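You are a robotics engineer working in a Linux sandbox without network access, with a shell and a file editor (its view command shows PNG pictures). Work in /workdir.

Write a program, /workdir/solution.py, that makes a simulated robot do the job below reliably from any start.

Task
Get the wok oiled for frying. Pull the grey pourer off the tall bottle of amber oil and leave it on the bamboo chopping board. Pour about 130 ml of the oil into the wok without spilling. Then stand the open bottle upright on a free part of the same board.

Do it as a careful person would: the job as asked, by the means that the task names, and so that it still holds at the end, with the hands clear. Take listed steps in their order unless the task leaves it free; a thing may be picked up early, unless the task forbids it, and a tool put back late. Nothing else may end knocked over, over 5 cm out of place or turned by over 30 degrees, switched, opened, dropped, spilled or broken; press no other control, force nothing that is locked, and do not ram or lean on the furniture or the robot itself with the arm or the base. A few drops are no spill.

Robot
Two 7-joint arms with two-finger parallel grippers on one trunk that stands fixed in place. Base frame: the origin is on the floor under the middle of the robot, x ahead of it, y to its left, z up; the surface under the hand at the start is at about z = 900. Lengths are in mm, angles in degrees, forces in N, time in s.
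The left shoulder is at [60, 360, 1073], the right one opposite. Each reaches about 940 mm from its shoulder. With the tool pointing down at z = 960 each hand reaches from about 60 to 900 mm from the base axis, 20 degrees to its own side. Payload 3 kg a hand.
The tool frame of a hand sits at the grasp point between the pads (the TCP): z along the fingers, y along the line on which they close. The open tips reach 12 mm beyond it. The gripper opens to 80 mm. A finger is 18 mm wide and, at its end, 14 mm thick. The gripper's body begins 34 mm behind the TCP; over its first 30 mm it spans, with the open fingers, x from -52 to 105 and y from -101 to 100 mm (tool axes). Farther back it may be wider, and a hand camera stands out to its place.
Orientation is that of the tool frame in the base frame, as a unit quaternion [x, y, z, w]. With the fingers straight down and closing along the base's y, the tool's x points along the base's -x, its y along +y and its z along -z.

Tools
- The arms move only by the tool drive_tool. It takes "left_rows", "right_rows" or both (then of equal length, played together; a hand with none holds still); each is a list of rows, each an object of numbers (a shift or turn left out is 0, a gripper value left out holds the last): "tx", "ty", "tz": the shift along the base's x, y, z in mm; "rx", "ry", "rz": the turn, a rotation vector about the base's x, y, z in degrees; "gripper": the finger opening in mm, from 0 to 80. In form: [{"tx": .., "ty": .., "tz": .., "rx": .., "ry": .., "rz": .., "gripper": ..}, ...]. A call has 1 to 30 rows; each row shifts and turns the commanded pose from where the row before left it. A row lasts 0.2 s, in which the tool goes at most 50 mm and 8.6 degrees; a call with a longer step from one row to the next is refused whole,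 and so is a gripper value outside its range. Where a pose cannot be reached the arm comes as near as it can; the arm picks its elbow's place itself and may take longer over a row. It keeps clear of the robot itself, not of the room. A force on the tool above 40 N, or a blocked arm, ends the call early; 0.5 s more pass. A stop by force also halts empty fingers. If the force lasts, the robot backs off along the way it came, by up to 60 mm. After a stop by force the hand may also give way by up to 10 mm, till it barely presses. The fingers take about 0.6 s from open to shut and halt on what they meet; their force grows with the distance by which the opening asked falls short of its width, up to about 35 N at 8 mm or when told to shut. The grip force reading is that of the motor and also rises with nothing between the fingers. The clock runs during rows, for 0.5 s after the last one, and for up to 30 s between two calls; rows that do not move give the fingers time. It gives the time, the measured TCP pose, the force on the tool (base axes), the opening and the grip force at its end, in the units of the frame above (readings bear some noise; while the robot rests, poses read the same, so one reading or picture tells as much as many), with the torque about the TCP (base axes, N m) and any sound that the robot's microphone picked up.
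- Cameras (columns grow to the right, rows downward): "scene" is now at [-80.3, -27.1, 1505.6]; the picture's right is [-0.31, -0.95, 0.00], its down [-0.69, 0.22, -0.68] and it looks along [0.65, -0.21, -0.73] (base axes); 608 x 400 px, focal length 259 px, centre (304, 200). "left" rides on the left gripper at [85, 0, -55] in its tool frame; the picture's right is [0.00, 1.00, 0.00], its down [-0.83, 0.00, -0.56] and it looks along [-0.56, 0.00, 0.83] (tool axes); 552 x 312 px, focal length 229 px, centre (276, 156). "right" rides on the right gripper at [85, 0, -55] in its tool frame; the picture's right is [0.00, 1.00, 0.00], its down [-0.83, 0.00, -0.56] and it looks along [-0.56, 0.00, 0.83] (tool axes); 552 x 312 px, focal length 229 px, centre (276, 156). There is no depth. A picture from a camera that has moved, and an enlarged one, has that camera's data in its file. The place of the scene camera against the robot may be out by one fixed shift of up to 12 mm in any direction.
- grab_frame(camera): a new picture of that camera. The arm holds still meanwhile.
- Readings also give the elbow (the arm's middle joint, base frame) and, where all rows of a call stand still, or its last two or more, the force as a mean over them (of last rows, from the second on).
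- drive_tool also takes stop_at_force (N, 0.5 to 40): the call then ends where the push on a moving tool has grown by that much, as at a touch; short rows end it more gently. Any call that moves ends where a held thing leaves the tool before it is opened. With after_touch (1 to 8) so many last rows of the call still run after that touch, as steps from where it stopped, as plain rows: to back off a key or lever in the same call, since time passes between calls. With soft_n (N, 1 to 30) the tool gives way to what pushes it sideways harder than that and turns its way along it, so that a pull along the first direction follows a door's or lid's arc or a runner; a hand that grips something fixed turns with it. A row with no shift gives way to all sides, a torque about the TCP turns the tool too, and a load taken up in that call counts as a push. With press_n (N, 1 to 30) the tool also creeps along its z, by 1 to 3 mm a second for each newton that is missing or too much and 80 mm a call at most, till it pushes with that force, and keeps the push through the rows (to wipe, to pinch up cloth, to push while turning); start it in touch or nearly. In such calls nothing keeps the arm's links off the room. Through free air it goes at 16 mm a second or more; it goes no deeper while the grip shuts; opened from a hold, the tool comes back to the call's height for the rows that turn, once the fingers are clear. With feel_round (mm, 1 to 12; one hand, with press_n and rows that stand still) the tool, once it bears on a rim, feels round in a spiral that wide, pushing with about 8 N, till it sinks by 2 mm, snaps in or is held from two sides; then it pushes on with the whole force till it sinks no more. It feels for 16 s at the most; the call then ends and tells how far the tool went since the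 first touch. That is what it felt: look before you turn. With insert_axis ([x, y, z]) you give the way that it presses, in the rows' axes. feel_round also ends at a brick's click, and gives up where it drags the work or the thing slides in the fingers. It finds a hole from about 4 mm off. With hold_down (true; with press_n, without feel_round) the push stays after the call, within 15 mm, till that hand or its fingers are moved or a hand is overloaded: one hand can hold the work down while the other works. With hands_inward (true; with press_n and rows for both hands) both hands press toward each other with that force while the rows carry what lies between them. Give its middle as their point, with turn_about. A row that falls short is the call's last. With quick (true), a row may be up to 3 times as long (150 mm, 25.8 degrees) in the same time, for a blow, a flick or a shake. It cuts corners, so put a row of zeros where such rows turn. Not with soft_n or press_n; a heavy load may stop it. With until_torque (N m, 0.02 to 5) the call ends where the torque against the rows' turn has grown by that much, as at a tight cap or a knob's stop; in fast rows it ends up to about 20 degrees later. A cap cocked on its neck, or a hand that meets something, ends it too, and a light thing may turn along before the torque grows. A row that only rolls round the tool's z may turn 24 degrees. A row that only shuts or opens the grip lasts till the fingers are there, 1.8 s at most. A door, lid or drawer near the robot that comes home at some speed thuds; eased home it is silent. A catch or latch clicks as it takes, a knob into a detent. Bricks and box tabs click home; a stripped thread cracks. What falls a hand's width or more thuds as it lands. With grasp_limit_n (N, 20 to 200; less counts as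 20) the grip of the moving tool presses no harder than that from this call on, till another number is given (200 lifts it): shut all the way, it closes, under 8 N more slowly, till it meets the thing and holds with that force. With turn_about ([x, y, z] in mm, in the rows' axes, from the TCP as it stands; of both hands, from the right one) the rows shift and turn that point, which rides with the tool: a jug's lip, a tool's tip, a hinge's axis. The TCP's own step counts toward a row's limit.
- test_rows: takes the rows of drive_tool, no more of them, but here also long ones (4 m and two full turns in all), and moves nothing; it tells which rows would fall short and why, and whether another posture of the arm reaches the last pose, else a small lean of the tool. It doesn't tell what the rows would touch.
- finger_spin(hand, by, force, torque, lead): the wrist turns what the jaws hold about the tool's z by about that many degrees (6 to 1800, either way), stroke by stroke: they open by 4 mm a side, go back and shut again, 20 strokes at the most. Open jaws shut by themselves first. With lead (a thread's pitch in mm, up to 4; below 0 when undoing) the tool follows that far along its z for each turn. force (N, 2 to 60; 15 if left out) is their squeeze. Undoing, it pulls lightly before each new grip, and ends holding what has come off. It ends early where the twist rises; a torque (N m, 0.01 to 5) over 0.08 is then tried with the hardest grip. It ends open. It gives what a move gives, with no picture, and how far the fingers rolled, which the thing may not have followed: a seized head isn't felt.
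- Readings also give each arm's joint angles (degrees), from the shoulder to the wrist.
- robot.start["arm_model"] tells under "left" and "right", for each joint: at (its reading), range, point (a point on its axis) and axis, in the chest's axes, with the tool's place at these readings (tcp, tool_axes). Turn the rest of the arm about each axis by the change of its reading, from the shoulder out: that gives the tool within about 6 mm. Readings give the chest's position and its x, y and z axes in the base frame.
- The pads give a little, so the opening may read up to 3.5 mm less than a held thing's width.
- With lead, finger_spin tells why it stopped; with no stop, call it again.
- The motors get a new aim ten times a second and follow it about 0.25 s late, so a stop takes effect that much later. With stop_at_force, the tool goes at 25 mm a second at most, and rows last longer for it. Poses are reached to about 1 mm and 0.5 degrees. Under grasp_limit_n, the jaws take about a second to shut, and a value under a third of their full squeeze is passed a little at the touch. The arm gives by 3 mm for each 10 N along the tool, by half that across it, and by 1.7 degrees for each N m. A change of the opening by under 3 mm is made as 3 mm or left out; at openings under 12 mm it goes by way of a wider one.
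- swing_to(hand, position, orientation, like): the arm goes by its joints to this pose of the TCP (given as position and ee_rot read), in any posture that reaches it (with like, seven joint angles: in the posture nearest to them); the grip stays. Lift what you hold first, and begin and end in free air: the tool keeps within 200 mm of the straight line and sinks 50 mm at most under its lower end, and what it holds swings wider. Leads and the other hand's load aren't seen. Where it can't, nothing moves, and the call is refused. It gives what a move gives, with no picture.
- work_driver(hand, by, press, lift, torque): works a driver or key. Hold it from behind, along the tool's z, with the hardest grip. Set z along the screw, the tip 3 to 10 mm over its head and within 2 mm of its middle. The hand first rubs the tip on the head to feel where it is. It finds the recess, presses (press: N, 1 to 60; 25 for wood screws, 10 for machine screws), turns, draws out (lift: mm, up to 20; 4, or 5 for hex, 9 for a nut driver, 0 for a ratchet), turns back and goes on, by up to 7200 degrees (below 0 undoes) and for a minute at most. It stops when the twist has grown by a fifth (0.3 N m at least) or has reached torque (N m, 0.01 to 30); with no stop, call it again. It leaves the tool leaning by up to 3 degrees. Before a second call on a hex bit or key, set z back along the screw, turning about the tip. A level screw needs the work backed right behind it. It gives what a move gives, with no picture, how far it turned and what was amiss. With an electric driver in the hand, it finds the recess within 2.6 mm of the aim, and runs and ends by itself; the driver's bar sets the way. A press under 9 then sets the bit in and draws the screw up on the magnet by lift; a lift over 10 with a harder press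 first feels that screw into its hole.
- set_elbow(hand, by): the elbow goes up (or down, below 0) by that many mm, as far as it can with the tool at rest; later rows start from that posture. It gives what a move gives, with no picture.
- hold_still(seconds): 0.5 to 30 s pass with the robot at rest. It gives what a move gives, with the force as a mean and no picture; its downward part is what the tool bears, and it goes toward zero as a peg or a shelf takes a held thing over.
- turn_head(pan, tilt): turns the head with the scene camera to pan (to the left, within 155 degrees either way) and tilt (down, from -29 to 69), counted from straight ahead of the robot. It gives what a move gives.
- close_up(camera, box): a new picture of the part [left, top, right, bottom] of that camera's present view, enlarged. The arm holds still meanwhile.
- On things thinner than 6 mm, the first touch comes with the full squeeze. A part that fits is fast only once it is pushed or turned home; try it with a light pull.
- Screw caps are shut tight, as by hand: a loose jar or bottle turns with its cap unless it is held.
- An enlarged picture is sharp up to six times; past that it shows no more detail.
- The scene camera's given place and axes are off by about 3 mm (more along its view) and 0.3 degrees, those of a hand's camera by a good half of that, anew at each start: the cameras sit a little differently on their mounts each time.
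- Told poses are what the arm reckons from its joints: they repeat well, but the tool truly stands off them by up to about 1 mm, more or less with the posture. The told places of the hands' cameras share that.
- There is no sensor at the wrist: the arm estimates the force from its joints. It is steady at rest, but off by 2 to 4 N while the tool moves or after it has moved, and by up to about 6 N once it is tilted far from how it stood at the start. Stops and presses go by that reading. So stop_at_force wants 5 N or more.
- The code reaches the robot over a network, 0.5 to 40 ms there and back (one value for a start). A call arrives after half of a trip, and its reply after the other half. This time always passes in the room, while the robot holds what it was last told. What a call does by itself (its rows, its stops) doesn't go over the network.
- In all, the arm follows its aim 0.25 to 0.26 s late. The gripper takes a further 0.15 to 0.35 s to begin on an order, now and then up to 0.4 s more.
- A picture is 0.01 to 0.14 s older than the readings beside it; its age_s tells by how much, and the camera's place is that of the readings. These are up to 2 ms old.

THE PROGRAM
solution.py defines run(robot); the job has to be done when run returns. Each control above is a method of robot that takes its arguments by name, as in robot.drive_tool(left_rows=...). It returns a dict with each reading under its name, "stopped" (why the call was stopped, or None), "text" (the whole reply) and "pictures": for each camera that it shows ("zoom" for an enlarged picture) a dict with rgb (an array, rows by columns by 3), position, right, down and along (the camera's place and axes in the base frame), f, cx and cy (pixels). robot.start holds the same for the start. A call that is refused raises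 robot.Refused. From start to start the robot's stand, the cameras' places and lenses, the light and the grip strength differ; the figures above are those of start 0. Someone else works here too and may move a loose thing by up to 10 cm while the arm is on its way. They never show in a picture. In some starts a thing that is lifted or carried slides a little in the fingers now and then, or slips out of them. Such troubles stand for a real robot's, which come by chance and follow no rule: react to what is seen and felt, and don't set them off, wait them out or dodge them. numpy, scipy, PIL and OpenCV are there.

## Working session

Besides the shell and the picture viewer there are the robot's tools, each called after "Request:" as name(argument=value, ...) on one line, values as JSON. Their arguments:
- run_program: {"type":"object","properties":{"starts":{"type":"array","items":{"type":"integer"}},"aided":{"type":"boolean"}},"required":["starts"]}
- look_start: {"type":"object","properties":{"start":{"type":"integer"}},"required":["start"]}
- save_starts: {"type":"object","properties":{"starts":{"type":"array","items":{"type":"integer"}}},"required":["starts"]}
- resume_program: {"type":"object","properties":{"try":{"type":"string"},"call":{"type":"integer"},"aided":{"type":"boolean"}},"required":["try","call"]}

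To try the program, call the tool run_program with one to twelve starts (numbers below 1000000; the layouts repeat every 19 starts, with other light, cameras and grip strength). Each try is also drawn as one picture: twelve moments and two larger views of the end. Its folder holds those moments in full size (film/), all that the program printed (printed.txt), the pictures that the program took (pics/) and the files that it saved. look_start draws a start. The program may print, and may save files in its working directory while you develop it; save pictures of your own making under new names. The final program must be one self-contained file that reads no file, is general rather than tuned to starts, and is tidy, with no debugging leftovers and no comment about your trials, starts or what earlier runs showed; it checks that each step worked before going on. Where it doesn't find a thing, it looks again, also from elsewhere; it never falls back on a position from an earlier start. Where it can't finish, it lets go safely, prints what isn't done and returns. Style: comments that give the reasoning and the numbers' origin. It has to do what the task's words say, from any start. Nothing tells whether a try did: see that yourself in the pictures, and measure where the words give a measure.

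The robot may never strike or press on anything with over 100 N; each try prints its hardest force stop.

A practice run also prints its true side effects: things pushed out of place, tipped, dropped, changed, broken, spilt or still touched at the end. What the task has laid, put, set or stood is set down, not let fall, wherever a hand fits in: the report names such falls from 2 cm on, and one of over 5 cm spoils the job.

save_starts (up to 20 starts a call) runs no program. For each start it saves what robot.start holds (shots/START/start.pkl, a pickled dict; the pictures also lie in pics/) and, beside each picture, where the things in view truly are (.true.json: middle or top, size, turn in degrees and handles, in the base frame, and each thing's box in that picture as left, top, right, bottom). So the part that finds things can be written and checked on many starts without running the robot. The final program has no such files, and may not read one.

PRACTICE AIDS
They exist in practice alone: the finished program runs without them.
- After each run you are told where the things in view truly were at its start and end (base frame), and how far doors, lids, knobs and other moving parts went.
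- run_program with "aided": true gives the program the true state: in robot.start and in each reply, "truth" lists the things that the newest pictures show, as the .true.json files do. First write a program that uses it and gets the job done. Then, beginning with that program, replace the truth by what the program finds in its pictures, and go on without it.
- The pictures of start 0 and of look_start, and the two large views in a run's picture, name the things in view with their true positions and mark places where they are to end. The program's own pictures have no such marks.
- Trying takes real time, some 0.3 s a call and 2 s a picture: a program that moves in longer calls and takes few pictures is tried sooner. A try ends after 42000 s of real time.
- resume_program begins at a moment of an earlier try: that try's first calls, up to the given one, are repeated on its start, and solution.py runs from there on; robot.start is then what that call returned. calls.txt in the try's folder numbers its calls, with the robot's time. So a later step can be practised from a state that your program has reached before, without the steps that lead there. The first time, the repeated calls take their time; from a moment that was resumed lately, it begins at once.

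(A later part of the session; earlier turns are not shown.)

```bash
cd /workdir && cat p1_see.py
```

```text
"""Oil the wok: pourer off and onto the board, 130 ml into the wok, bottle onto the board.

The left hand fetches the bottle (the right forearm would graze the wok on that
way) and stands it on the free counter. There the right hand takes it while the
left pulls the pourer off. The right hand pours by rolling its wrist to the tilt
at which the bottle keeps all but 130 ml. The amount is read from the oil level
before and after, since the arm's force estimate is off by more than that weight.

Lengths are in mm, angles in degrees, places in the base frame.
"""
import cv2
import numpy as np
from scipy import ndimage, optimize
from scipy.spatial.transform import Rotation

UP = np.array([0.0, 0.0, 1.0])
COUNTER_Z = 900.0       # as the task gives it; the fine heights are seen or felt
WANTED_ML = 130.0

# Shapes, measured in close-ups. The bottle's heights count from its foot.
BODY_R = 32.0
SHOULDER_H = 122.0                  # the straight wall ends here
RING_R, RING_TOP = 15.55, 184.0     # red ring round the neck, 4 mm high
SLEEVE_R = 14.75                    # black sleeve above the ring, 21 mm high
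MOUTH_H = 226.0
BORE = ((3.0, 29.5), (122.0, 29.5), (172.0, 11.0), (226.0, 10.5))  # height, inner radius
POURER_R = 14.0                     # its grey disc, 6 mm thick, lies 1 mm over the mouth
BOARD_Z = COUNTER_Z + 18.0
WOK_R, WOK_RIM_Z = 160.0, COUNTER_Z + 137.0


def unit(v):
    return np.asarray(v, float) / np.linalg.norm(v)


def at_height(place, z):
    return np.array([place[0], place[1], z], float)


def apart(a, b):
    """Level distance between places."""
    return np.linalg.norm(np.asarray(a)[..., :2] - np.asarray(b)[..., :2], axis=-1)


def heading(yaw):
    return np.array([np.cos(np.radians(yaw)), np.sin(np.radians(yaw)), 0.0])


def ramp(x, zero, one):
    """Soft threshold: 0 at `zero`, 1 at `one`."""
    return np.clip((x - zero) / (one - zero), 0.0, 1.0)


# ---------------------------------------------------------------- pictures

class View:
    """A picture with its camera. Colours are scaled so that the counter is white (1, 1, 1)."""

    def __init__(self, picture, white=None):
        self.position, self.right, self.down, self.along = (
            np.array(picture[k], float) for k in ("position", "right", "down", "along"))
        self.f = picture["f"]
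        self.centre = np.array([picture["cx"], picture["cy"]], float)
        rgb = np.asarray(picture["rgb"], np.float32) + 1.0
        self.size = np.array(rgb.shape[1::-1])
        self.white = self.pale_colour(rgb) if white is None else white
        self.rgb = rgb / self.white

    @staticmethod
    def pale_colour(rgb):
        """Counter, tiles and robot are all near white: they give brightness and colour cast."""
        px = rgb[::3, ::3].reshape(-1, 3)
        pale = px[(px.min(1) > 0.7 * px.max(1)) & (px.max(1) < 250) & (px.max(1) > 70)]
        if len(pale) < 100:
            return np.full(3, 170.0, np.float32)
        return np.median(pale[pale.sum(1) >= np.percentile(pale.sum(1), 40)], axis=0)

    def depth(self, points):
        return (np.asarray(points) - self.position) @ self.along

    def project(self, points):
        d = np.asarray(points, float) - self.position
        z = np.maximum(d @ self.along, 1e-3)[..., None]
        return self.centre + self.f * np.stack([d @ self.right, d @ self.down], -1) / z

    def ray(self, pixel):
        u, v = (np.asarray(pixel) - self.centre) / self.f
        return self.along + u * self.right + v * self.down

    def inside(self, pixels, margin=1.0):
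        return np.all((pixels > margin) & (pixels < self.size - margin), axis=-1)

    def at(self, pixels):
        """Colours at pixel places (pixel centres lie at .5); black outside the picture."""
        where = [pixels[..., 1] - 0.5, pixels[..., 0] - 0.5]
        return np.stack([ndimage.map_coordinates(self.rgb[..., c], where, order=1)
                         for c in range(3)], -1)

    def colours(self, points):
        """Colours at points of the room, and which of those points the picture covers."""
        pixels = self.project(points)
        return self.at(pixels), self.inside(pixels)

    def facing(self, place):
        """Level unit vectors at an upright axis: toward the camera, and sideways."""
        toward = (self.position - place) * [1.0, 1.0, 0.0]
        toward /= np.linalg.norm(toward, axis=-1, keepdims=True)
        return toward, np.cross(UP, toward)


def grid(xs, ys, z, cell):
    """Points of a level plane, indexed [x, y]."""
    x, y = np.meshgrid(np.arange(*xs, cell), np.arange(*ys, cell), indexing="ij")
    return np.stack([x, y, np.full(x.shape, z)], -1).astype(float)


def grid_around(place, half, cell):
    return grid((place[0] - half, place[0] + half), (place[1] - half, place[1] + half), place[2], cell)


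def disc(radius):
    n = int(np.ceil(radius))
    return (np.hypot(*np.mgrid[-n:n + 1, -n:n + 1]) <= radius).astype(np.uint8)


def disc_share(cells, radius):
    """Mean of a map over a disc round each cell; the radius is in cells."""
    kernel = disc(radius)
    return cv2.filter2D(cells.astype(float), -1, kernel / kernel.sum(), borderType=cv2.BORDER_CONSTANT)


def rim_share(cells, inner, outer):
    """The same over the band between two radii."""
    return ((disc_share(cells, outer) * outer ** 2 - disc_share(cells, inner) * inner ** 2)
            / (outer ** 2 - inner ** 2))


def hues(rgb):
    """Red over green, blue over green, and brightness."""
    green = np.maximum(rgb[..., 1], 0.02)
    return rgb[..., 0] / green, rgb[..., 2] / green, rgb.mean(-1)


# ---------------------------------------------------------------- the bottle

def bottle_likeness(view, feet):
    """0..1 for each foot place: is there an amber shoulder under a black sleeve?

    The wall below the shoulder mirrors the counter from steep views, so it counts little.
    """
    toward, side = view.facing(feet)

    def share(test, spots):
        points = np.stack([feet + h * UP + r * (np.cos(a) * toward + np.sin(a) * side)
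                           for h, r, a in spots], -2)
        rgb, seen = view.colours(points)
        return (test(*hues(rgb)) * seen).sum(-1) / np.maximum(seen.sum(-1), len(spots) / 3)

    def amber(red, blue, light):    # glass: red/green about 2; carrots are brighter, wood paler
        return ramp(red, 1.45, 1.7) * ramp(light, 0.62, 0.52) * ramp(blue, 1.05, 0.9)

    def black(red, blue, light):
        return ramp(light, 0.5, 0.33) * ramp(red, 1.9, 1.5)

    fan = (-0.9, -0.45, 0.0, 0.45, 0.9)
    rings = ((126, 30), (138, 26), (150, 22), (162, 18), (172, 15))
    shoulder = share(amber, [(h, r, a) for h, r in rings for a in fan])
    beside = share(amber, [(h, r + 9, a) for h, r in rings for a in (-1.57, 1.57)])
    wall = share(amber, [(h, BODY_R, a) for h in (40, 70, 100) for a in fan])
    sleeve = share(black, [(h, SLEEVE_R, a) for h in (190, 195, 200) for a in fan[1:4]])
    return (0.8 * shoulder + 0.2 * wall) * (0.3 + 0.7 * sleeve) * (1.0 - 0.7 * beside)


def find_bottle(view, near=None):
    """Rough place of the standing bottle's foot, or None."""
    feet = grid((330, 1080), (-500, 700), COUNTER_Z, 6.0) if near is None else grid_around(near, 160, 4.0)
    feet = feet.reshape(-1, 3)
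    score = bottle_likeness(view, feet)
    if score.max() < 0.42:
        return None
    top = feet[np.argmax(score)]
    return feet[(score > 0.9 * score.max()) & (np.linalg.norm(feet - top, axis=1) < 40)].mean(0)


def neck_outline(view, ring):
    """Points on the neck's edges for a ring whose top has its middle at `ring`.

    Returns the points, a point a step outward of each, and the colour weights
    under which the picture gets brighter over that step.
    """
    toward, side = view.facing(ring)
    distance = (view.position - ring) @ toward
    grey, red, not_red = [0.33, 0.33, 0.33], [1.0, 0.0, 0.0], [-0.5, 1.0, 0.0]
    rows = []
    for sign in (-1, 1):
        for radius, heights, weights in ((SLEEVE_R, np.linspace(3, 18, 8), grey),
                                         (RING_R, (-2.8, -2.0, -1.2), not_red)):
            c = min(radius / distance, 0.95)    # where the sight line grazes
            out = c * toward + sign * np.sqrt(1 - c * c) * side
            rows += [(ring + h * UP + radius * out, out, weights) for h in heights]
    for a in np.linspace(-0.85, 0.85, 13):
        out = np.cos(a) * toward + np.sin(a) * side
        rows.append((ring + SLEEVE_R * out, -UP, red))
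    points, steps, weights = (np.array(column, float) for column in zip(*rows))
    return points, points + steps, weights


def ring_blobs(view):
    """First guesses of the ring's middle, one for each bright red patch, from its known width."""
    rgb = cv2.GaussianBlur(view.rgb, (0, 0), 1.0)
    excess = rgb[..., 0] - 2.0 * rgb[..., 1]
    guesses = []
    for least in (0.1, 0.2):    # bright amber can pass the lower threshold, a shaded ring fail the upper
        red = (excess > least) & (hues(rgb)[0] > 2.3)
        count, labels, stats, _ = cv2.connectedComponentsWithStats(red.astype(np.uint8))
        for k in sorted(range(1, count), key=lambda k: -stats[k, cv2.CC_STAT_AREA])[:4]:
            rows, cols = np.nonzero(labels == k)
            left, right = cols.min(), cols.max()
            if right - left >= 10:
                ends = [unit(view.ray((c + 0.5, rows[cols == c].mean() + 0.5))) for c in (left, right)]
                half = np.linalg.norm(ends[0] - ends[1]) / 2
                guesses.append(view.position + unit(ends[0] + ends[1]) * (RING_R - 0.3) / half)
    return guesses


def fit_ring(view, guess):
    """Pull the neck's outline onto the picture's edges. Returns the ring and the share that fits."""
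    ring, share = np.array(guess, float), 0.0
    for search in (4.0, 2.5, 1.5):      # mm to each side of the outline
        if view.depth(ring) < 20 or apart(view.position, ring) < 22:
            return ring, 0.0
        scale = view.f / view.depth(ring)
        points, outward, weights = neck_outline(view, ring)
        pixels = view.project(points)
        normals = view.project(outward) - pixels
        normals /= np.linalg.norm(normals, axis=1, keepdims=True)
        offsets = np.arange(-search * scale - 2, search * scale + 2, 0.25)
        lines = pixels[:, None] + offsets[None, :, None] * normals[:, None]
        profile = np.einsum("nkc,nc->nk", view.at(lines), weights)
        slope = ndimage.gaussian_filter1d(profile, 5.0, axis=1, order=1, mode="nearest")
        use = view.inside(lines).all(1) & (slope.max(1) > 0.004)
        if use.sum() < 14:
            return ring, 0.0
        found = pixels + offsets[slope.argmax(1)][:, None] * normals

        def misfit(middle):
            now = view.project(neck_outline(view, middle)[0])
            return ((now - found) * normals).sum(1)[use] / scale

        ring = optimize.least_squares(misfit, ring, loss="cauchy", f_scale=0.25, max_nfev=15).x
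        share = (np.abs(misfit(ring)) < 0.3 + 0.5 / scale).sum() / view.inside(pixels, 6).sum()
    return ring, share


def find_ring(view, expected, within):
    """Middle of the red ring's top, to about 2 mm, or None."""
    best, best_share = None, 0.6
    for guess in [expected] + [g for g in ring_blobs(view) if np.linalg.norm(g - expected) < 3 * within]:
        ring, share = fit_ring(view, guess)
        if share <= best_share or np.linalg.norm(ring - expected) > within:
            continue
        fan = Rotation.from_rotvec(np.outer(np.linspace(-0.7, 0.7, 9), UP)).apply(view.facing(ring)[0])
        red = np.median(hues(view.colours(ring - 2 * UP + RING_R * fan)[0])[0])
        sleeve = np.median(hues(view.colours(ring + 3 * UP + SLEEVE_R * fan)[0])[2])
        if red > 2.0 and sleeve < 0.45:
            best, best_share = ring, share
    return best


LEVELS = np.arange(2.0, SHOULDER_H - 8, 0.25)    # the shoulder's bend looks like an edge too


def near_wall(view, foot, heights, half_angle):
    """The bottle's near wall unrolled: colours by [height, angle], and which of them are in view."""
    toward, side = view.facing(foot)
    angles = np.arange(-half_angle, half_angle, 0.03)
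    wall = (BODY_R - 1) * (np.outer(np.cos(angles), toward) + np.outer(np.sin(angles), side))
    rgb, seen = view.colours(foot + wall[None] + heights[:, None, None] * UP)
    return ndimage.gaussian_filter(rgb, (0, 1, 0)), seen


def foot_by_its_edge(view, foot):
    """Correct the foot's distance by where the counter ends and the glass begins.

    Seen from above, each millimetre of error in that distance is 2 ml in the level.
    """
    heights = np.arange(-8.0, 12.0, 0.25)
    blue = np.log(np.maximum(near_wall(view, foot, heights, 0.4)[0][..., 2], 0.02))
    darkening = np.median(-ndimage.gaussian_filter1d(blue, 3.0, axis=0, order=1), axis=1)
    peaks = (darkening == ndimage.maximum_filter1d(darkening, 9)) & (darkening >= 0.6 * darkening.max())
    excess = heights[np.argmax(peaks)] - 2.0    # the rounded edge of a well placed foot shows 2 mm up
    sight = view.position - foot
    return foot - view.facing(foot)[0] * excess * (np.linalg.norm(sight[:2]) - BODY_R) / sight[2]


def level_profile(view, foot):
    """For each of LEVELS on the bottle's near wall, how much it looks like the oil's edge.

    Seen from above, the oil's surface is olive brown and the oil under it deep red, so
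    red/green steps up at the edge. Reflections run upright, and drop out in the median.
    """
    rgb, seen = near_wall(view, foot_by_its_edge(view, foot), LEVELS, 0.9)
    red = np.log(np.maximum(hues(rgb)[0], 0.1))
    band = 12       # 3 mm
    mean = ndimage.uniform_filter1d(red, band, axis=0)
    step = np.roll(mean, band // 2 + 1, axis=0) - np.roll(mean, -band // 2 - 1, axis=0)
    clear = ndimage.minimum_filter1d(seen, 2 * band + 5, axis=0, mode="constant")
    return ndimage.gaussian_filter1d(np.median(step * clear, axis=1), 2.0)


def agreed_level(profiles):
    """Height of the oil over the bottle's foot, or None where no edge stands out.

    Edges of things behind the glass shift with the viewpoint; the oil's shows in two views alike.
    """
    if len(profiles) < 2:
        return None
    near = ndimage.maximum_filter1d(profiles, 9, axis=1)        # views may differ by 2 mm
    score = ndimage.gaussian_filter1d(np.sort(near, axis=0)[-2], 4.0)
    best = np.argmax(score)
    rival = score[np.abs(LEVELS - LEVELS[best]) > 6].max()
    return LEVELS[best] if score[best] > max(0.05, 1.5 * rival) else None


# ---------------------------------------------------------------- the wok

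# In the plane of its rim, the wok's inside fills a disc of the rim's size from any viewpoint.
WOK_CELL = 5.0
RIM_PLANE = grid((100, 1100), (-900, 300), WOK_RIM_Z, WOK_CELL)


def find_wok(view):
    """Middle of the wok's rim from a clear view: a dark disc with the pale hob around it. Or None."""
    rgb, seen = view.colours(RIM_PLANE)
    red, _, light = hues(cv2.GaussianBlur(rgb, (0, 0), 1.0))
    dark = ramp(light, 0.75, 0.55) * (red < 1.5) * seen
    inner, outer = (WOK_R - 8) / WOK_CELL, (WOK_R + 25) / WOK_CELL
    score = disc_share(dark, inner) - rim_share(dark, inner, outer)
    best = np.unravel_index(np.argmax(score), score.shape)
    return RIM_PLANE[best] if score[best] > 0.35 else None


def find_wok_past_bottle(view, near):
    """Middle of the wok's rim from the hand that holds the bottle, or None.

    This close, the honeycomb inside tells the wok from grates and shadows. Honeycomb cells
    speak for a disc, plain ones against it, and those behind bottle and fingers not at all.
    """
    pixels = view.project(RIM_PLANE)
    across, downward = np.moveaxis((pixels - view.centre) / view.f, -1, 0)
    # The bottle spans 24 degrees to each side; the fingers run from it to the lower corners.
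    fingers = (downward > 0.24) & (np.abs(across) - downward < 0.32)
    seen = view.inside(pixels, 5) & (np.abs(across) > 0.47) & ~fingers
    shade = np.log(view.rgb.mean(-1) + 0.05)
    dxx, dyy, dxy = (ndimage.gaussian_filter(shade, 1.3, order=o) for o in ((0, 2), (2, 0), (1, 1)))
    pits = (dxx + dyy) / 2 - np.hypot((dxx - dyy) / 2, dxy) > 0.008     # darker than around in all directions
    grain = ndimage.gaussian_filter(pits.astype(float), 4.0)
    honeycomb = ramp(ndimage.map_coordinates(grain, [pixels[..., 1], pixels[..., 0]], order=1), 0.08, 0.15)
    score = disc_share((3.0 * honeycomb - 2.0) * seen, (WOK_R - 4) / WOK_CELL)
    score[apart(RIM_PLANE, near) > 130] = 0
    if score.max() < 0.042:
        return None
    # A short arc leaves the disc free to slide along it: of the equally good ones, take the nearest.
    fits = RIM_PLANE[score > 0.93 * score.max()]
    return fits[np.argmin(apart(fits, near))]


# ---------------------------------------------------------------- board, counter and pourer

def bamboo(red, blue, light):
    """Brown, in light or shade. Carrots pass too; they are a quarter redder under the same light."""
    return (red > 1.15) & (red < 2.0) & (blue < 0.82) & (light > 0.25)


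class Board:
    """The chopping board seen from above: its corners and how much bare wood each spot has round it."""
    CELL = 3.0

    def __init__(self, points, wood, corners):
        self.points, self.corners = points, corners
        self.middle = at_height(corners.mean(0), BOARD_Z)
        self.room = cv2.distanceTransform(wood, cv2.DIST_L2, 5) * self.CELL

    def inset(self, places):
        """How far places lie inside the board's edges; negative beside the board."""
        sides = self.corners[1:3] - self.corners[:2]
        lengths = np.linalg.norm(sides, axis=1)
        return (lengths / 2 - np.abs((places - self.middle)[..., :2] @ sides.T / lengths)).min(-1)

    def surface_z(self, places):
        return np.where(self.inset(places) > 0, BOARD_Z, COUNTER_Z)

    def free_spot(self, least, enough, near, away_from, by):
        """The best spot with room, or None: up to `enough` room counts most, then nearness."""
        score = np.minimum(self.room, enough) - 0.1 * apart(self.points, near)
        score[(self.room < least) | (apart(self.points, away_from) < by)] = -np.inf
        best = np.unravel_index(np.argmax(score), score.shape)
        return self.points[best] if np.isfinite(score[best]) else None


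def find_board(view):
    """The largest patch of bamboo colour in the board's plane, if it has a board's shape."""
    points = grid((300, 1150), (-300, 900), BOARD_Z, Board.CELL)
    rgb, seen = view.colours(points)
    red, blue, light = hues(cv2.GaussianBlur(rgb, (0, 0), 1.0))
    brown = seen & bamboo(red, blue, light)
    count, labels, stats, _ = cv2.connectedComponentsWithStats(
        cv2.morphologyEx(brown.astype(np.uint8), cv2.MORPH_OPEN, disc(4)))
    if count < 2:
        return None
    patch = labels == 1 + np.argmax(stats[1:, cv2.CC_STAT_AREA])
    box = cv2.minAreaRect(points[patch][:, :2].astype(np.float32))
    if min(box[1]) < 250 or patch.sum() * Board.CELL ** 2 < 0.55 * np.prod(box[1]):
        return None
    wood = ndimage.binary_dilation(patch, disc(2)) & brown & (red < 1.17 * np.median(red[patch]))
    return Board(points, wood.astype(np.uint8), cv2.boxPoints(box).astype(float))


def free_counter(view, wish):
    """The spot nearest to `wish` with bare counter for 55 mm around, or None."""
    cell = 3.0
    points = grid((wish[0] - 130, wish[0] + 130), (wish[1] - 160, wish[1] + 260), COUNTER_Z, cell)
    rgb, seen = view.colours(points)
    red, blue, light = hues(cv2.GaussianBlur(rgb, (0, 0), 1.2))
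    # Things have colour, are dark or have sharp rims; sun and shade fade in more gently.
    sharp = ndimage.gaussian_gradient_magnitude(np.log(np.maximum(light, 0.05)), 1.0) > 0.06
    bare = seen & (np.abs(red - 1) < 0.15) & (np.abs(blue - 1) < 0.18) & (light > 0.5) & ~sharp
    room = cv2.distanceTransform(np.pad(bare, 1).astype(np.uint8), cv2.DIST_L2, 5)[1:-1, 1:-1] * cell
    spots = points[room >= 55]
    return spots[np.argmin(apart(spots, wish))] if len(spots) else None


def find_pourer(view, board, near, within):
    """Place of the pourer on the board or the counter, or None.

    With its shadow it is a grey patch 28 to 60 mm across that hangs together with nothing
    else. Dishes, trays and spoons are grey too, but their rims run on for 80 mm or more.
    """
    cell = 2.0
    points = grid_around(near, within + 60, cell)
    points[..., 2] = board.surface_z(points)
    pixels, inset = view.project(points), board.inset(points)
    red, blue, light = hues(cv2.GaussianBlur(view.at(pixels), (0, 0), 0.6))
    neutral = (red < 1.25) & (blue > 0.8)
    shade = light / np.maximum(ndimage.grey_closing(light, size=int(56 / cell)), 0.05)  # against its surroundings
    grey = ndimage.binary_opening(neutral & ((shade < 0.72) | (inset > 6)), disc(1))
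    # The edges of carrots and of the board don't count as rims.
    rims = ndimage.gaussian_gradient_magnitude(np.log(light + 0.05), 0.8) > 0.045
    rims &= ndimage.binary_erosion(neutral, disc(2)) & (np.abs(inset) > 12)
    hidden = ~view.inside(pixels) | (pixels[..., 1] > view.centre[1] + 0.25 * view.f)   # by the fingers
    labels, count = ndimage.label(ndimage.binary_closing(grey | rims | hidden, disc(1.5)))
    places = []
    for patch in (labels == k for k in range(1, count + 1)):
        body = patch & grey
        if 250 < body.sum() * cell ** 2 < 1700 and not (patch & hidden).any():  # the mirroring lid may not show
            (centre, sides, _), (_, whole, _) = (
                cv2.minAreaRect(points[part][:, :2].astype(np.float32)) for part in (body, patch))
            if 18 < min(sides) and max(sides) < 60 and max(whole) < 72:
                sight = at_height(centre, points[body][:, 2].mean()) - view.position
                middle = view.position + sight * (1 + 9 / sight[2])     # about 9 mm up, standing or lying
                places.append(at_height(middle, board.surface_z(middle)))
    places = [p for p in places if apart(p, near) < within and np.hypot(*p[:2]) < 950]      # the hand's reach
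    return min(places, key=lambda p: apart(p, near), default=None)


def bare_share(view, points):
    """Share of the points at which the picture shows bare wood or bare counter, by their height."""
    red, blue, light = hues(view.colours(points)[0])
    wood = bamboo(red, blue, light) & (red < 1.65)
    counter = (np.abs(red - 1) < 0.15) & (light > 0.6)
    return np.where(points[..., 2] > COUNTER_Z, wood, counter).mean()
```

```bash
cd /workdir && cat p2_move.py
```

```text
# ---------------------------------------------------------------- how far to tilt

POUR_S = 20.0       # the thick oil has all but stopped after this long at one tilt
FLOW = 0.1          # ml/s per square mm of the oil's depth over the lip, measured for this oil and neck


def oil_ml(level):
    """Oil in the upright bottle, for levels on its straight wall."""
    floor, radius = BORE[0]
    return np.pi * radius ** 2 * (level - floor) / 1000


def kept_ml(tilt, ml):
    """What the bottle keeps of `ml` after POUR_S at this tilt from upright.

    The oil lies under a level plane. It runs out over the highest point of the bore's
    underside, ever more slowly as its depth over that point shrinks.
    """
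    heights = np.arange(BORE[0][0], MOUTH_H)
    radii = np.interp(heights, *zip(*BORE))
    sin, cos = np.sin(np.radians(tilt)), np.cos(np.radians(tilt))
    underside = heights * cos - radii * sin
    weir = np.maximum.accumulate(underside[::-1])[::-1]     # highest point on the way to the mouth
    depths = np.arange(40.0, 0.2, -0.1)
    chord = np.clip((heights * cos - weir - depths[:, None]) / (radii * sin), -1.0, 1.0)
    slices = radii ** 2 * (np.arccos(chord) - chord * np.sqrt(1 - chord ** 2))
    volumes = np.minimum(slices.sum(1) / 1000, ml)
    seconds = np.cumsum(-np.diff(volumes) / (FLOW * depths[1:] ** 2))
    return np.interp(POUR_S, seconds, volumes[1:])


def tilt_to_keep(keep, ml):
    tilts = np.arange(110.0, 70.0, -1.0)
    return np.interp(keep, [kept_ml(tilt, ml) for tilt in tilts], tilts)


# ---------------------------------------------------------------- the arms

class Stuck(Exception):
    """A step that can't be finished."""


DIP = 5.0   # a level hand points this far down, which lifts its wrist over the clutter
TIPS = 12.0     # the fingertips reach this far beyond the TCP


def level_hand(yaw):
    """Fingers along `yaw`, closing level, camera on top."""
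    flat = Rotation.from_matrix([[0, 0, 1], [0, -1, 0], [1, 0, 0]])
    return Rotation.from_euler("ZY", [yaw, DIP], degrees=True) * flat


def down_hand(yaw=-90.0, lean=0.0):
    """Fingers down, leaning toward `yaw`, which is also where the camera looks."""
    straight = Rotation.from_matrix(np.diag([-1.0, 1.0, -1.0]))
    return Rotation.from_euler("ZY", [yaw, -lean], degrees=True) * straight


class Hand:
    """One arm with its gripper and camera. Both hands share the newest readings."""

    def __init__(self, robot, readings, name):
        self.robot, self.readings, self.name = robot, readings, name

    @property
    def position(self):
        return np.array(self.readings[self.name + "_position"], float)

    @property
    def rotation(self):
        return Rotation.from_quat(self.readings[self.name + "_ee_rot"])

    @property
    def opening(self):
        return self.readings[self.name + "_opening"]

    def wait(self, seconds):
        """Hold still, in short calls, which the controller is less apt to break off."""
        end = self.readings["time_s"] + seconds
        while self.readings["time_s"] < end:
            left = end - self.readings["time_s"] - 0.5      # each call adds 0.5 s
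            self.readings.update(self.robot.hold_still(seconds=float(np.clip(left, 0.5, 2.0))))

    def drive(self, rows, **options):
        """Play rows; returns why they were stopped, or None."""
        for first in range(0, len(rows), 30):
            self.readings.update(self.robot.drive_tool(**{self.name + "_rows": rows[first:first + 30]}, **options))
            if self.readings["stopped"]:
                return self.readings["stopped"]
        return None

    def move(self, position, rotation=None, step=35.0, turn=6.0, **options):
        """Straight move in rows of at most `step` mm and `turn` degrees."""
        def rows():
            shift = position - self.position
            spin = np.zeros(3) if rotation is None else (rotation * self.rotation.inv()).as_rotvec(degrees=True)
            count = max(1, int(np.ceil(max(np.linalg.norm(shift) / step, np.linalg.norm(spin) / turn))))
            return [dict(zip(("tx", "ty", "tz", "rx", "ry", "rz"), (np.r_[shift, spin] / count).tolist()))] * count

        try:
            return self.drive(rows(), **options)
        except self.robot.Refused:      # perhaps broken off on the way: go on from where the hand is now
            self.wait(0.5)
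            return self.drive(rows(), **options)

    def go(self, position, rotation=None, **options):
        """A move through free air, which has to arrive."""
        stopped = self.move(position, rotation, **options)
        if stopped or np.linalg.norm(self.position - position) > 15:
            raise Stuck(f"the {self.name} hand did not get to {np.round(position)}: {stopped or 'out of reach'}")

    def swing(self, position, rotation, posture):
        self.readings.update(self.robot.swing_to(hand=self.name, position=position.tolist(),
                                                 orientation=rotation.as_quat().tolist(), like=posture))
        if self.readings["stopped"]:
            raise Stuck(f"the {self.name} arm was stopped: {self.readings['stopped']}")

    def grip(self, opening):
        self.drive([{"gripper": opening}, {}, {}])

    def spans(self, radius):
        """Do the shut fingers read as round a thing of this radius? The pads give by up to 3.5 mm."""
        return 2 * radius - 4.5 < self.opening < 2 * radius + 4

    def holds_bottle(self):
        return self.spans(BODY_R)

    def holds_pourer(self):
        """In any grasp: from the spout's width to the diagonal."""
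        return 4 < self.opening < 40

    def touch_down(self, lowest_z):
        """Sink slowly till the load stands. 6 N is the least that clears the force estimate's error."""
        return self.move(at_height(self.position, lowest_z), step=3.0, stop_at_force=6) is not None

    def look(self):
        return View(self.robot.grab_frame(camera=self.name)["pictures"][self.name])

    def zoom(self, view, place, half):
        """Enlarged picture of `half` mm around a place in the hand's present view."""
        pixel, reach = view.project(place), half * view.f / view.depth(place)
        box = np.clip([pixel - reach, pixel + reach], 0, view.size).astype(int).ravel().tolist()
        return View(self.robot.close_up(camera=self.name, box=box)["pictures"]["zoom"], view.white)
```

```bash
cd /workdir && cat p3_job.py
```

```text
# ---------------------------------------------------------------- the job

# Headings of the level hands. They keep the forearms 100 mm or more from the wok and the chest.
FETCH_YAW, HOLD_YAW, POUR_YAW = -55.0, 15.0, -25.0
# Arm postures (joint angles) with the elbow high, and room in the last joint for the pouring roll.
LEFT_LEVEL, LEFT_DOWN = [16, 53, 14, 66, 118, 33, 42], [20, -16, -20, 116, -6, 79, -88]
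RIGHT_LEVEL = [42, -10, 16, 135, -112, 50, -50]
GRIP_H = 105.0                  # high on the straight wall, so that the hand's body clears the counter
CARRY_Z = COUNTER_Z + GRIP_H + 75.0     # the bottle's foot passes over the dish, the timer and the board
POUR_Z = WOK_RIM_Z + 123.0      # rolled on edge, the hand is 200 mm tall and passes 23 mm over the rim
OVER_BOTTLE_Z = COUNTER_Z + 310.0       # fingertips 40 mm over the pourer's top
# Looking poses on the way to a standing bottle: distance before its axis, height over its foot,
# and how far it may be from where it was expected without a second look from the same pose.
APPROACH = ((230.0, 300.0, 60.0), (110.0, 220.0, 25.0), (58.0, 108.0, 9.0))
HEAD_VIEWS = ((0, 32), (20, 42), (-25, 42))     # pan, tilt
TRIES = 4


def search(what, find, views):
    """What `find` makes of the first view that shows it; later views are taken only if needed."""
    for view in views:
        found = find(view)
        if found is not None:
            return found
    raise Stuck(f"I can't find {what}")


class Job:
    def __init__(self, robot):
        self.robot = robot
        self.readings = dict(robot.start)
        self.left, self.right = (Hand(robot, self.readings, name) for name in ("left", "right"))
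        self.foot = None            # where the bottle last stood
        self.station = None         # free spot of the counter that both hands reach
        self.board = self.wok = self.pourer = self.full_ml = None
        self.todo = ["pull the pourer off", "leave the pourer on the board",
                     "pour the oil", "stand the bottle on the board"]

    # ------------------------------------------------------------ finding

    def head_views(self):
        for pan, tilt in HEAD_VIEWS:
            self.readings.update(self.robot.turn_head(pan=pan, tilt=tilt))
            yield View(self.robot.grab_frame(camera="scene")["pictures"]["scene"])

    def survey(self):
        # Both hands go before their shoulders, out of the head's view. They sink first: the wrist
        # tops the fingers by some 300 mm, and the cooker hood hangs 720 mm over the counter.
        for hand, side in ((self.left, 1), (self.right, -1)):
            hand.go(at_height(hand.position, COUNTER_Z + 365))
            hand.go(np.array([390.0, side * 350.0, COUNTER_Z + 365]))
        ahead = next(self.head_views())

        def views(*hands):
            yield ahead
            yield from self.head_views()
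            yield from (hand.look() for hand in hands)

        self.board = search("the board", find_board, views(self.left))
        self.wok = search("the wok", find_wok, views(self.right))
        self.foot = search("the bottle", find_bottle, views(self.left, self.right))
        # Just before the board's near right corner, both hands reach and stay clear of the wok.
        wish = np.maximum(self.board.corners.min(0) + [-65, 30], [485, 30])
        self.station = search("a free spot on the counter", lambda v: free_counter(v, wish), views(self.left))

    def look_at_board(self):
        """The board as it is now, from the left hand above it."""
        def views():
            for shift in ([-100, 170, 0], [-180, 230, 0]):
                self.left.go(at_height(self.board.middle + shift, OVER_BOTTLE_Z), down_hand())
                yield self.left.look()
            yield from self.head_views()

        self.board = search("the board", find_board, views())

    def locate_bottle(self, hand, close):
        """The standing bottle's foot by its ring, from the hand's present pose, or None."""
        view = hand.look()
        ring = find_ring(view, self.foot + RING_TOP * UP, 130.0)
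        if ring is None and not close:      # from afar, the ring is too small to find without a hint
            rough = find_bottle(view, self.foot)
            ring = None if rough is None else find_ring(view, rough + RING_TOP * UP, 40.0)
        if ring is None:
            return None
        if close:   # the surface's known height stands, as far as the ring (good to 3 mm) allows
            return at_height(ring, np.clip(self.foot[2], ring[2] - RING_TOP - 3, ring[2] - RING_TOP + 3))
        # From above, the ring's known height tells its distance better than its width does.
        sight = ring - view.position
        return view.position + sight * (self.foot[2] + RING_TOP - view.position[2]) / sight[2] - RING_TOP * UP

    def line_up(self, hand, yaw, first_stage):
        """Bring the open hand before the bottle, looking anew at each stage: it may have been moved."""
        stage = first_stage
        for _ in range(12):
            back, height, leeway = APPROACH[stage]
            last = stage == len(APPROACH) - 1
            hand.go(self.foot - back * heading(yaw) + height * UP, level_hand(yaw))
            foot = self.locate_bottle(hand, last)
            steady = foot is not None and np.linalg.norm(foot - self.foot) <= leeway
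            if last and not steady:     # rise before going sideways: the fingers are beside the glass
                hand.go(hand.position - 40 * heading(yaw) + 110 * UP)
            if foot is None and stage == first_stage:
                foot = search("the bottle", lambda v: find_bottle(v, self.foot), self.head_views())
            if foot is not None:
                self.foot = foot
            if steady and last:
                return
            stage = stage + 1 if steady else max(first_stage, stage - 1)
        raise Stuck("I can't line the hand up with the bottle")

    def read_oil(self):
        """Oil in the free-standing bottle, in ml, or None. The right hand ends lined up before it."""
        self.line_up(self.right, HOLD_YAW, 1)
        profiles = []
        # From 30 degrees above or more, plain counter lies behind the glass instead of the hob.
        for offset in ([30, 200, 250], [0, 170, 195], [-30, 200, 215], [50, 200, 170], [70, 170, 230]):
            self.left.go(self.foot + offset, down_hand(lean=30))
            view = self.left.zoom(self.left.look(), self.foot + 62 * UP, 72)
            profiles.append(level_profile(view, self.foot))
            level = agreed_level(profiles)
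            if level is not None:
                return oil_ml(level)
        return None

    def rest_left(self):
        """Out of the right hand's way."""
        self.left.go(at_height(self.station + [0, 330, 0], OVER_BOTTLE_Z), down_hand())

    # ------------------------------------------------------------ handling the bottle

    def take_bottle(self, hand, yaw, first_stage):
        for _ in range(TRIES):
            self.line_up(hand, yaw, first_stage)
            if hand.move(self.foot + GRIP_H * UP, step=12) is None:
                hand.grip(0)
                if hand.holds_bottle():
                    return
            self.release_bottle(hand, yaw)
        raise Stuck("I can't grip the bottle")

    def release_bottle(self, hand, yaw):
        hand.grip(80)
        hand.move(hand.position - APPROACH[-1][0] * heading(yaw) + 3 * UP, step=15)

    def carry(self, hand, yaw, waypoints):
        """Move the held bottle along. If it slips out: get clear of it and return False."""
        for position in waypoints:
            stopped = hand.move(position, level_hand(yaw), step=22)
            if not hand.holds_bottle():
                self.after_slip(hand)
                return False
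            if stopped:
                raise Stuck(f"the {hand.name} hand was stopped with the bottle: {stopped}")
        return True

    def after_slip(self, hand):
        """The fingers have shut over the bottle or on its neck; it is expected to stand under them."""
        fingers = hand.rotation.apply(UP)
        yaw = np.degrees(np.arctan2(fingers[1], fingers[0]))
        self.foot = at_height(hand.position, self.board.surface_z(hand.position))
        self.release_bottle(hand, yaw)
        hand.go(at_height(hand.position - 50 * heading(yaw), max(hand.position[2], self.foot[2] + 220)))

    def stand_bottle(self, hand, yaw, spot):
        """Set the held bottle down on `spot` and let go; False if it slipped out on the way."""
        height = max(hand.position[2], CARRY_Z)
        # The bottle may have slid down in the fingers, so the feeling starts 25 mm early.
        way = [at_height(hand.position, height), at_height(spot, height), spot + (GRIP_H + 25) * UP]
        if not self.carry(hand, yaw, [p for p in way if np.linalg.norm(p - hand.position) > 5]):
            return False
        touched = hand.touch_down(spot[2] + GRIP_H - 20)
        if not hand.holds_bottle():
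            self.after_slip(hand)
            return False
        if not touched:
            raise Stuck("the bottle finds no footing")
        self.foot = at_height(hand.position, spot[2])
        self.release_bottle(hand, yaw)
        return True

    def shift_bottle(self, hand, yaw, first_stage, spot):
        """Take the standing bottle and stand it on `spot`."""
        for _ in range(TRIES):
            self.take_bottle(hand, yaw, first_stage)
            if self.stand_bottle(hand, yaw, spot):
                return
            first_stage = min(first_stage, 1)
        raise Stuck("the bottle keeps slipping")

    def fetch_bottle(self):
        """The left hand brings the bottle to the station, and the right hand comes up to it."""
        back, height, _ = APPROACH[0]
        self.left.swing(self.foot - back * heading(FETCH_YAW) + height * UP, level_hand(FETCH_YAW), LEFT_LEVEL)
        self.shift_bottle(self.left, FETCH_YAW, 0, self.station)
        # Up and to the left: straight back, the wrist would come too near its shoulder.
        self.left.go(self.foot - 70 * heading(FETCH_YAW) + 200 * UP)
        self.left.go(self.foot + [70, 230, 360], level_hand(-40))
        self.left.swing(self.foot + [0, 280, 330], down_hand(), LEFT_DOWN)
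        self.right.swing(self.foot - 130 * heading(HOLD_YAW) + 320 * UP, level_hand(HOLD_YAW), RIGHT_LEVEL)

    # ------------------------------------------------------------ the pourer

    def pull_pourer(self):
        """The right hand holds the bottle on the counter; the left pinches the disc and pulls."""
        tips = MOUTH_H + 2.5    # under this the fingers would pinch the neck too; the disc ends 4 mm higher
        for attempt in range(5):
            ring = find_ring(self.right.look(), self.right.position + (RING_TOP - GRIP_H) * UP, 25.0)
            if ring is None:
                raise Stuck("I can't see the neck of the held bottle")
            mouth = ring + (MOUTH_H - RING_TOP) * unit(ring - self.right.position)
            grasp = at_height(mouth, self.foot[2] + tips + TIPS)
            self.left.go(at_height(grasp, OVER_BOTTLE_Z), down_hand())
            self.left.grip(56)
            self.left.go(grasp + 30 * UP, step=20)
            if self.left.move(grasp, step=5, stop_at_force=8) is None:
                self.left.grip(0)
                if self.left.spans(POURER_R):
                    # A push fit comes off under 25 N; more means that the neck is pinched too.
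                    jammed = self.left.move(grasp + 20 * UP, step=2, stop_at_force=33)
                    if self.left.spans(POURER_R) and not jammed:
                        return
                    tips += 1.5 if self.left.spans(POURER_R) else -1.0
                elif attempt and not self.left.holds_pourer():
                    return      # nothing is left on the mouth: it came off and fell
                else:
                    tips -= 2.0
            self.left.grip(56)
            self.left.go(at_height(self.left.position, OVER_BOTTLE_Z), step=20)
        raise Stuck("the pourer does not come off")

    def lay_pourer(self, spot, way):
        """Set the held pourer down on `spot` and let go; False if it slipped out on the way."""
        for position in way + [spot + 60 * UP, spot + (TIPS + 16) * UP]:
            stopped = self.left.move(position) if self.left.holds_pourer() else None
            if stopped and self.left.holds_pourer():
                raise Stuck(f"the left hand was stopped with the pourer: {stopped}")
        touched = self.left.holds_pourer() and self.left.touch_down(spot[2] - 12)
        self.pourer = at_height(self.left.position, spot[2])
        if not self.left.holds_pourer():
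            return False
        if not touched:
            raise Stuck("the pourer finds no footing")
        self.left.grip(max(44.0, self.left.opening + 10))   # just enough, so as not to sweep things aside
        self.left.go(self.pourer + 60 * UP, step=20)
        return True

    def hover_over_pourer(self):
        """Look straight down on the place where the pourer is expected; the picture, if it is there."""
        self.left.go(at_height(self.left.position, max(self.left.position[2], BOARD_Z + 60)))
        self.left.go(self.pourer + 130 * UP, down_hand())
        view = self.left.look()
        found = find_pourer(view, self.board, self.pourer, 60)
        if found is None:
            return None
        self.pourer = found
        return view

    def pourer_is_on_board(self):
        view = self.hover_over_pourer()
        around = np.array([at_height(self.pourer + 27 * heading(a), BOARD_Z) for a in range(0, 360, 10)])
        return view is not None and bare_share(view, around) > 0.75

    def seek_pourer(self):
        """Find the fallen pourer, within 250 mm of where it was lost. Returns a close picture of it."""
        lost = self.pourer
        for shift in ([0, 60], [0, 220], [90, -60], [-60, -60], [120, 120]):
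            # Within reach, and clear of the right hand.
            x, y = np.clip(lost[:2] + shift, [420, self.right.position[1] + 250], [720, 620])
            self.left.go(at_height(self.left.position, OVER_BOTTLE_Z))
            self.left.go(np.array([x, y, OVER_BOTTLE_Z]), down_hand())
            found = find_pourer(self.left.look(), self.board, lost, 250)
            if found is not None:
                self.pourer = found
                self.left.go(at_height(found, COUNTER_Z + 200))
                view = self.hover_over_pourer()
                if view is not None:
                    return view
        raise Stuck("I can't find the fallen pourer")

    def pick_up_pourer(self, attempt):
        """Pinch it from above, turned so that the fingertips come down on bare surface."""
        view = self.seek_pourer()

        def clutter(yaw):   # open by 48 mm, the tips lie 24 to 38 mm from the middle; 8 mm are added all round
            tips = np.array([self.pourer + r * heading(yaw + 90) + w * heading(yaw)
                             for r in (-46, -36, -26, 26, 36, 46) for w in (-17, 0, 17)])
            tips[:, 2] = self.board.surface_z(tips)
            return 3 * np.mean(tips[:, 2] > self.pourer[2]) - bare_share(view, tips) + abs(yaw + 90) / 1000

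        yaw = sorted((-90, -60, -120, -30, -150, 0), key=clutter)[attempt]
        self.left.grip(48)
        self.left.go(self.pourer + 55 * UP, down_hand(yaw))
        if self.left.touch_down(self.pourer[2] + TIPS + 3):
            self.left.go(self.left.position + 3 * UP)
        if self.left.position[2] < self.pourer[2] + TIPS + 16:     # any higher, it would pinch something else
            self.left.grip(0)

    def recover_pourer(self, attempt):
        """It fell, or it does not lie well. The right hand takes the bottle on to the wok to make room."""
        self.left.grip(56)
        self.left.go(at_height(self.left.position, OVER_BOTTLE_Z))
        self.look_at_board()
        if apart(self.right.position, self.station) < 100:
            self.bring_to_wok()
        self.pick_up_pourer(attempt)

    def remove_pourer(self):
        self.full_ml = self.read_oil()
        if self.full_ml is None:
            raise Stuck("I can't see the oil level")
        self.look_at_board()
        self.take_bottle(self.right, HOLD_YAW, 2)
        self.pull_pourer()
        self.todo.remove("pull the pourer off")

    def shelve_pourer(self):
        # Clear of the neck, then past the right hand, which reaches 100 mm to the bottle's left.
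        way = [self.left.position + [0, 0, 15], self.left.position + [0, 190, 15]]
        for attempt in range(TRIES):
            if attempt:
                self.recover_pourer(attempt - 1)
                way = [at_height(self.left.position, BOARD_Z + 60)]
            # To the near left part of the board, the way is short and passes over nothing.
            spot = self.board.free_spot(38, 55, self.station + [100, 350, 0], self.station, 220)
            if spot is None:
                raise Stuck("the board has no room for the pourer")
            if self.lay_pourer(spot, way) and self.pourer_is_on_board():
                self.todo.remove("leave the pourer on the board")
                self.rest_left()
                return
        raise Stuck("the pourer does not stay on the board")

    # ------------------------------------------------------------ pouring

    def bring_to_wok(self):
        """Carry the bottle to the wok's left side, checking on the way where the wok is now."""
        back = 0.0
        for _ in range(2 * TRIES):
            if not self.right.holds_bottle():
                self.take_bottle(self.right, HOLD_YAW, 1)
            if self.right.position[2] < POUR_Z - 10:
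                if not self.carry(self.right, HOLD_YAW, [at_height(self.right.position, POUR_Z)]):
                    continue
            # The mouth lies 121 mm from the grip and the oil leaves it in a short arc.
            place = at_height(self.wok + 135 * heading(POUR_YAW + 90), POUR_Z)
            if not self.carry(self.right, POUR_YAW, [place - back * heading(POUR_YAW)]):
                continue
            wok = find_wok_past_bottle(self.right.look(), self.wok)
            if wok is None:
                back = (back + 40.0) % 160
            elif back or apart(wok, self.wok) > 25:
                self.wok, back = wok, 0.0
            else:
                return
        raise Stuck("I can't bring the bottle beside the wok")

    def tip_bottle(self, tilt):
        """Roll the wrist till the bottle is `tilt` from upright, wait for the oil, and roll back."""
        place, upright = self.right.position, level_hand(POUR_YAW)
        dip = np.radians(DIP)       # the roll axis is not quite level
        roll = np.degrees(np.arccos((np.cos(np.radians(tilt)) - np.sin(dip) ** 2) / np.cos(dip) ** 2))
        try:
            for angle, rate in ((roll - 20, 6.0), (roll - 2, 2.0), (roll, 1.0)):    # slower as the oil nears the neck
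                self.right.go(place, upright * Rotation.from_euler("z", angle, degrees=True), turn=rate)
            self.right.wait(POUR_S)
        finally:
            self.right.go(place, upright, turn=8.0)

    def pour(self):
        ml = self.full_ml
        goal = aim = ml - WANTED_ML
        for _ in range(TRIES):
            tilt = tilt_to_keep(aim, ml)
            self.bring_to_wok()
            self.tip_bottle(tilt)
            self.stand_bottle(self.right, HOLD_YAW, self.station)
            ml = self.read_oil()
            if ml is None:
                raise Stuck("I can't see how much was poured")
            print(f"About {self.full_ml - ml:.0f} ml of oil are in the wok.")
            if ml < goal + 0.1 * WANTED_ML:
                self.todo.remove("pour the oil")
                return
            aim -= min(ml - goal, 20) / 2   # tilt further, but not by the whole shortfall: too much can't be undone
            self.rest_left()
        raise Stuck("too little oil comes out")

    def shelve_bottle(self):
        self.look_at_board()
        # The near right part of the board: the hand's body stays off the carrots and the pourer.
        spot = self.board.free_spot(45, 70, self.board.middle + [-110, -170, 0], self.pourer, 100)
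        if spot is None:
            raise Stuck("the board has no room for the bottle")
        self.shift_bottle(self.right, HOLD_YAW, 2, spot)
        standing = self.locate_bottle(self.right, True)
        self.right.go(self.right.position - 50 * heading(HOLD_YAW) + 150 * UP)
        if standing is None or standing[2] < BOARD_Z - 6:
            raise Stuck("the bottle is not standing on the board")
        self.todo.remove("stand the bottle on the board")

    # ------------------------------------------------------------ giving up

    def let_go(self, hand, yaw):
        """Put down what the hand holds, on the spot where the bottle last stood or beside it, and rise."""
        hand.wait(0.5)
        if hand.holds_bottle():
            if apart(hand.position, self.foot) < 10 and hand.position[2] < self.foot[2] + GRIP_H + 5:
                self.release_bottle(hand, yaw)
            else:
                self.stand_bottle(hand, yaw, self.foot)
        elif hand is self.left and hand.holds_pourer() and "pull the pourer off" not in self.todo:
            spot = self.station + [0, 200, 0]
            self.lay_pourer(spot, [at_height(hand.position, OVER_BOTTLE_Z), at_height(spot, OVER_BOTTLE_Z)])
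        hand.grip(80)
        hand.move(at_height(hand.position, max(hand.position[2], OVER_BOTTLE_Z)))


def run(robot):
    job = Job(robot)
    try:
        job.survey()
        job.fetch_bottle()
        job.remove_pourer()
        job.shelve_pourer()
        job.pour()
        job.shelve_bottle()
    except (Stuck, robot.Refused) as trouble:
        print(f"Stopped: {trouble}. Not done: {', '.join(job.todo)}.")
        for hand, yaw in ((job.left, FETCH_YAW), (job.right, HOLD_YAW)):
            try:
                job.let_go(hand, yaw)
            except (Stuck, robot.Refused) as further:
                print(f"The {hand.name} hand can't let go safely and stays as it is: {further}.")
```

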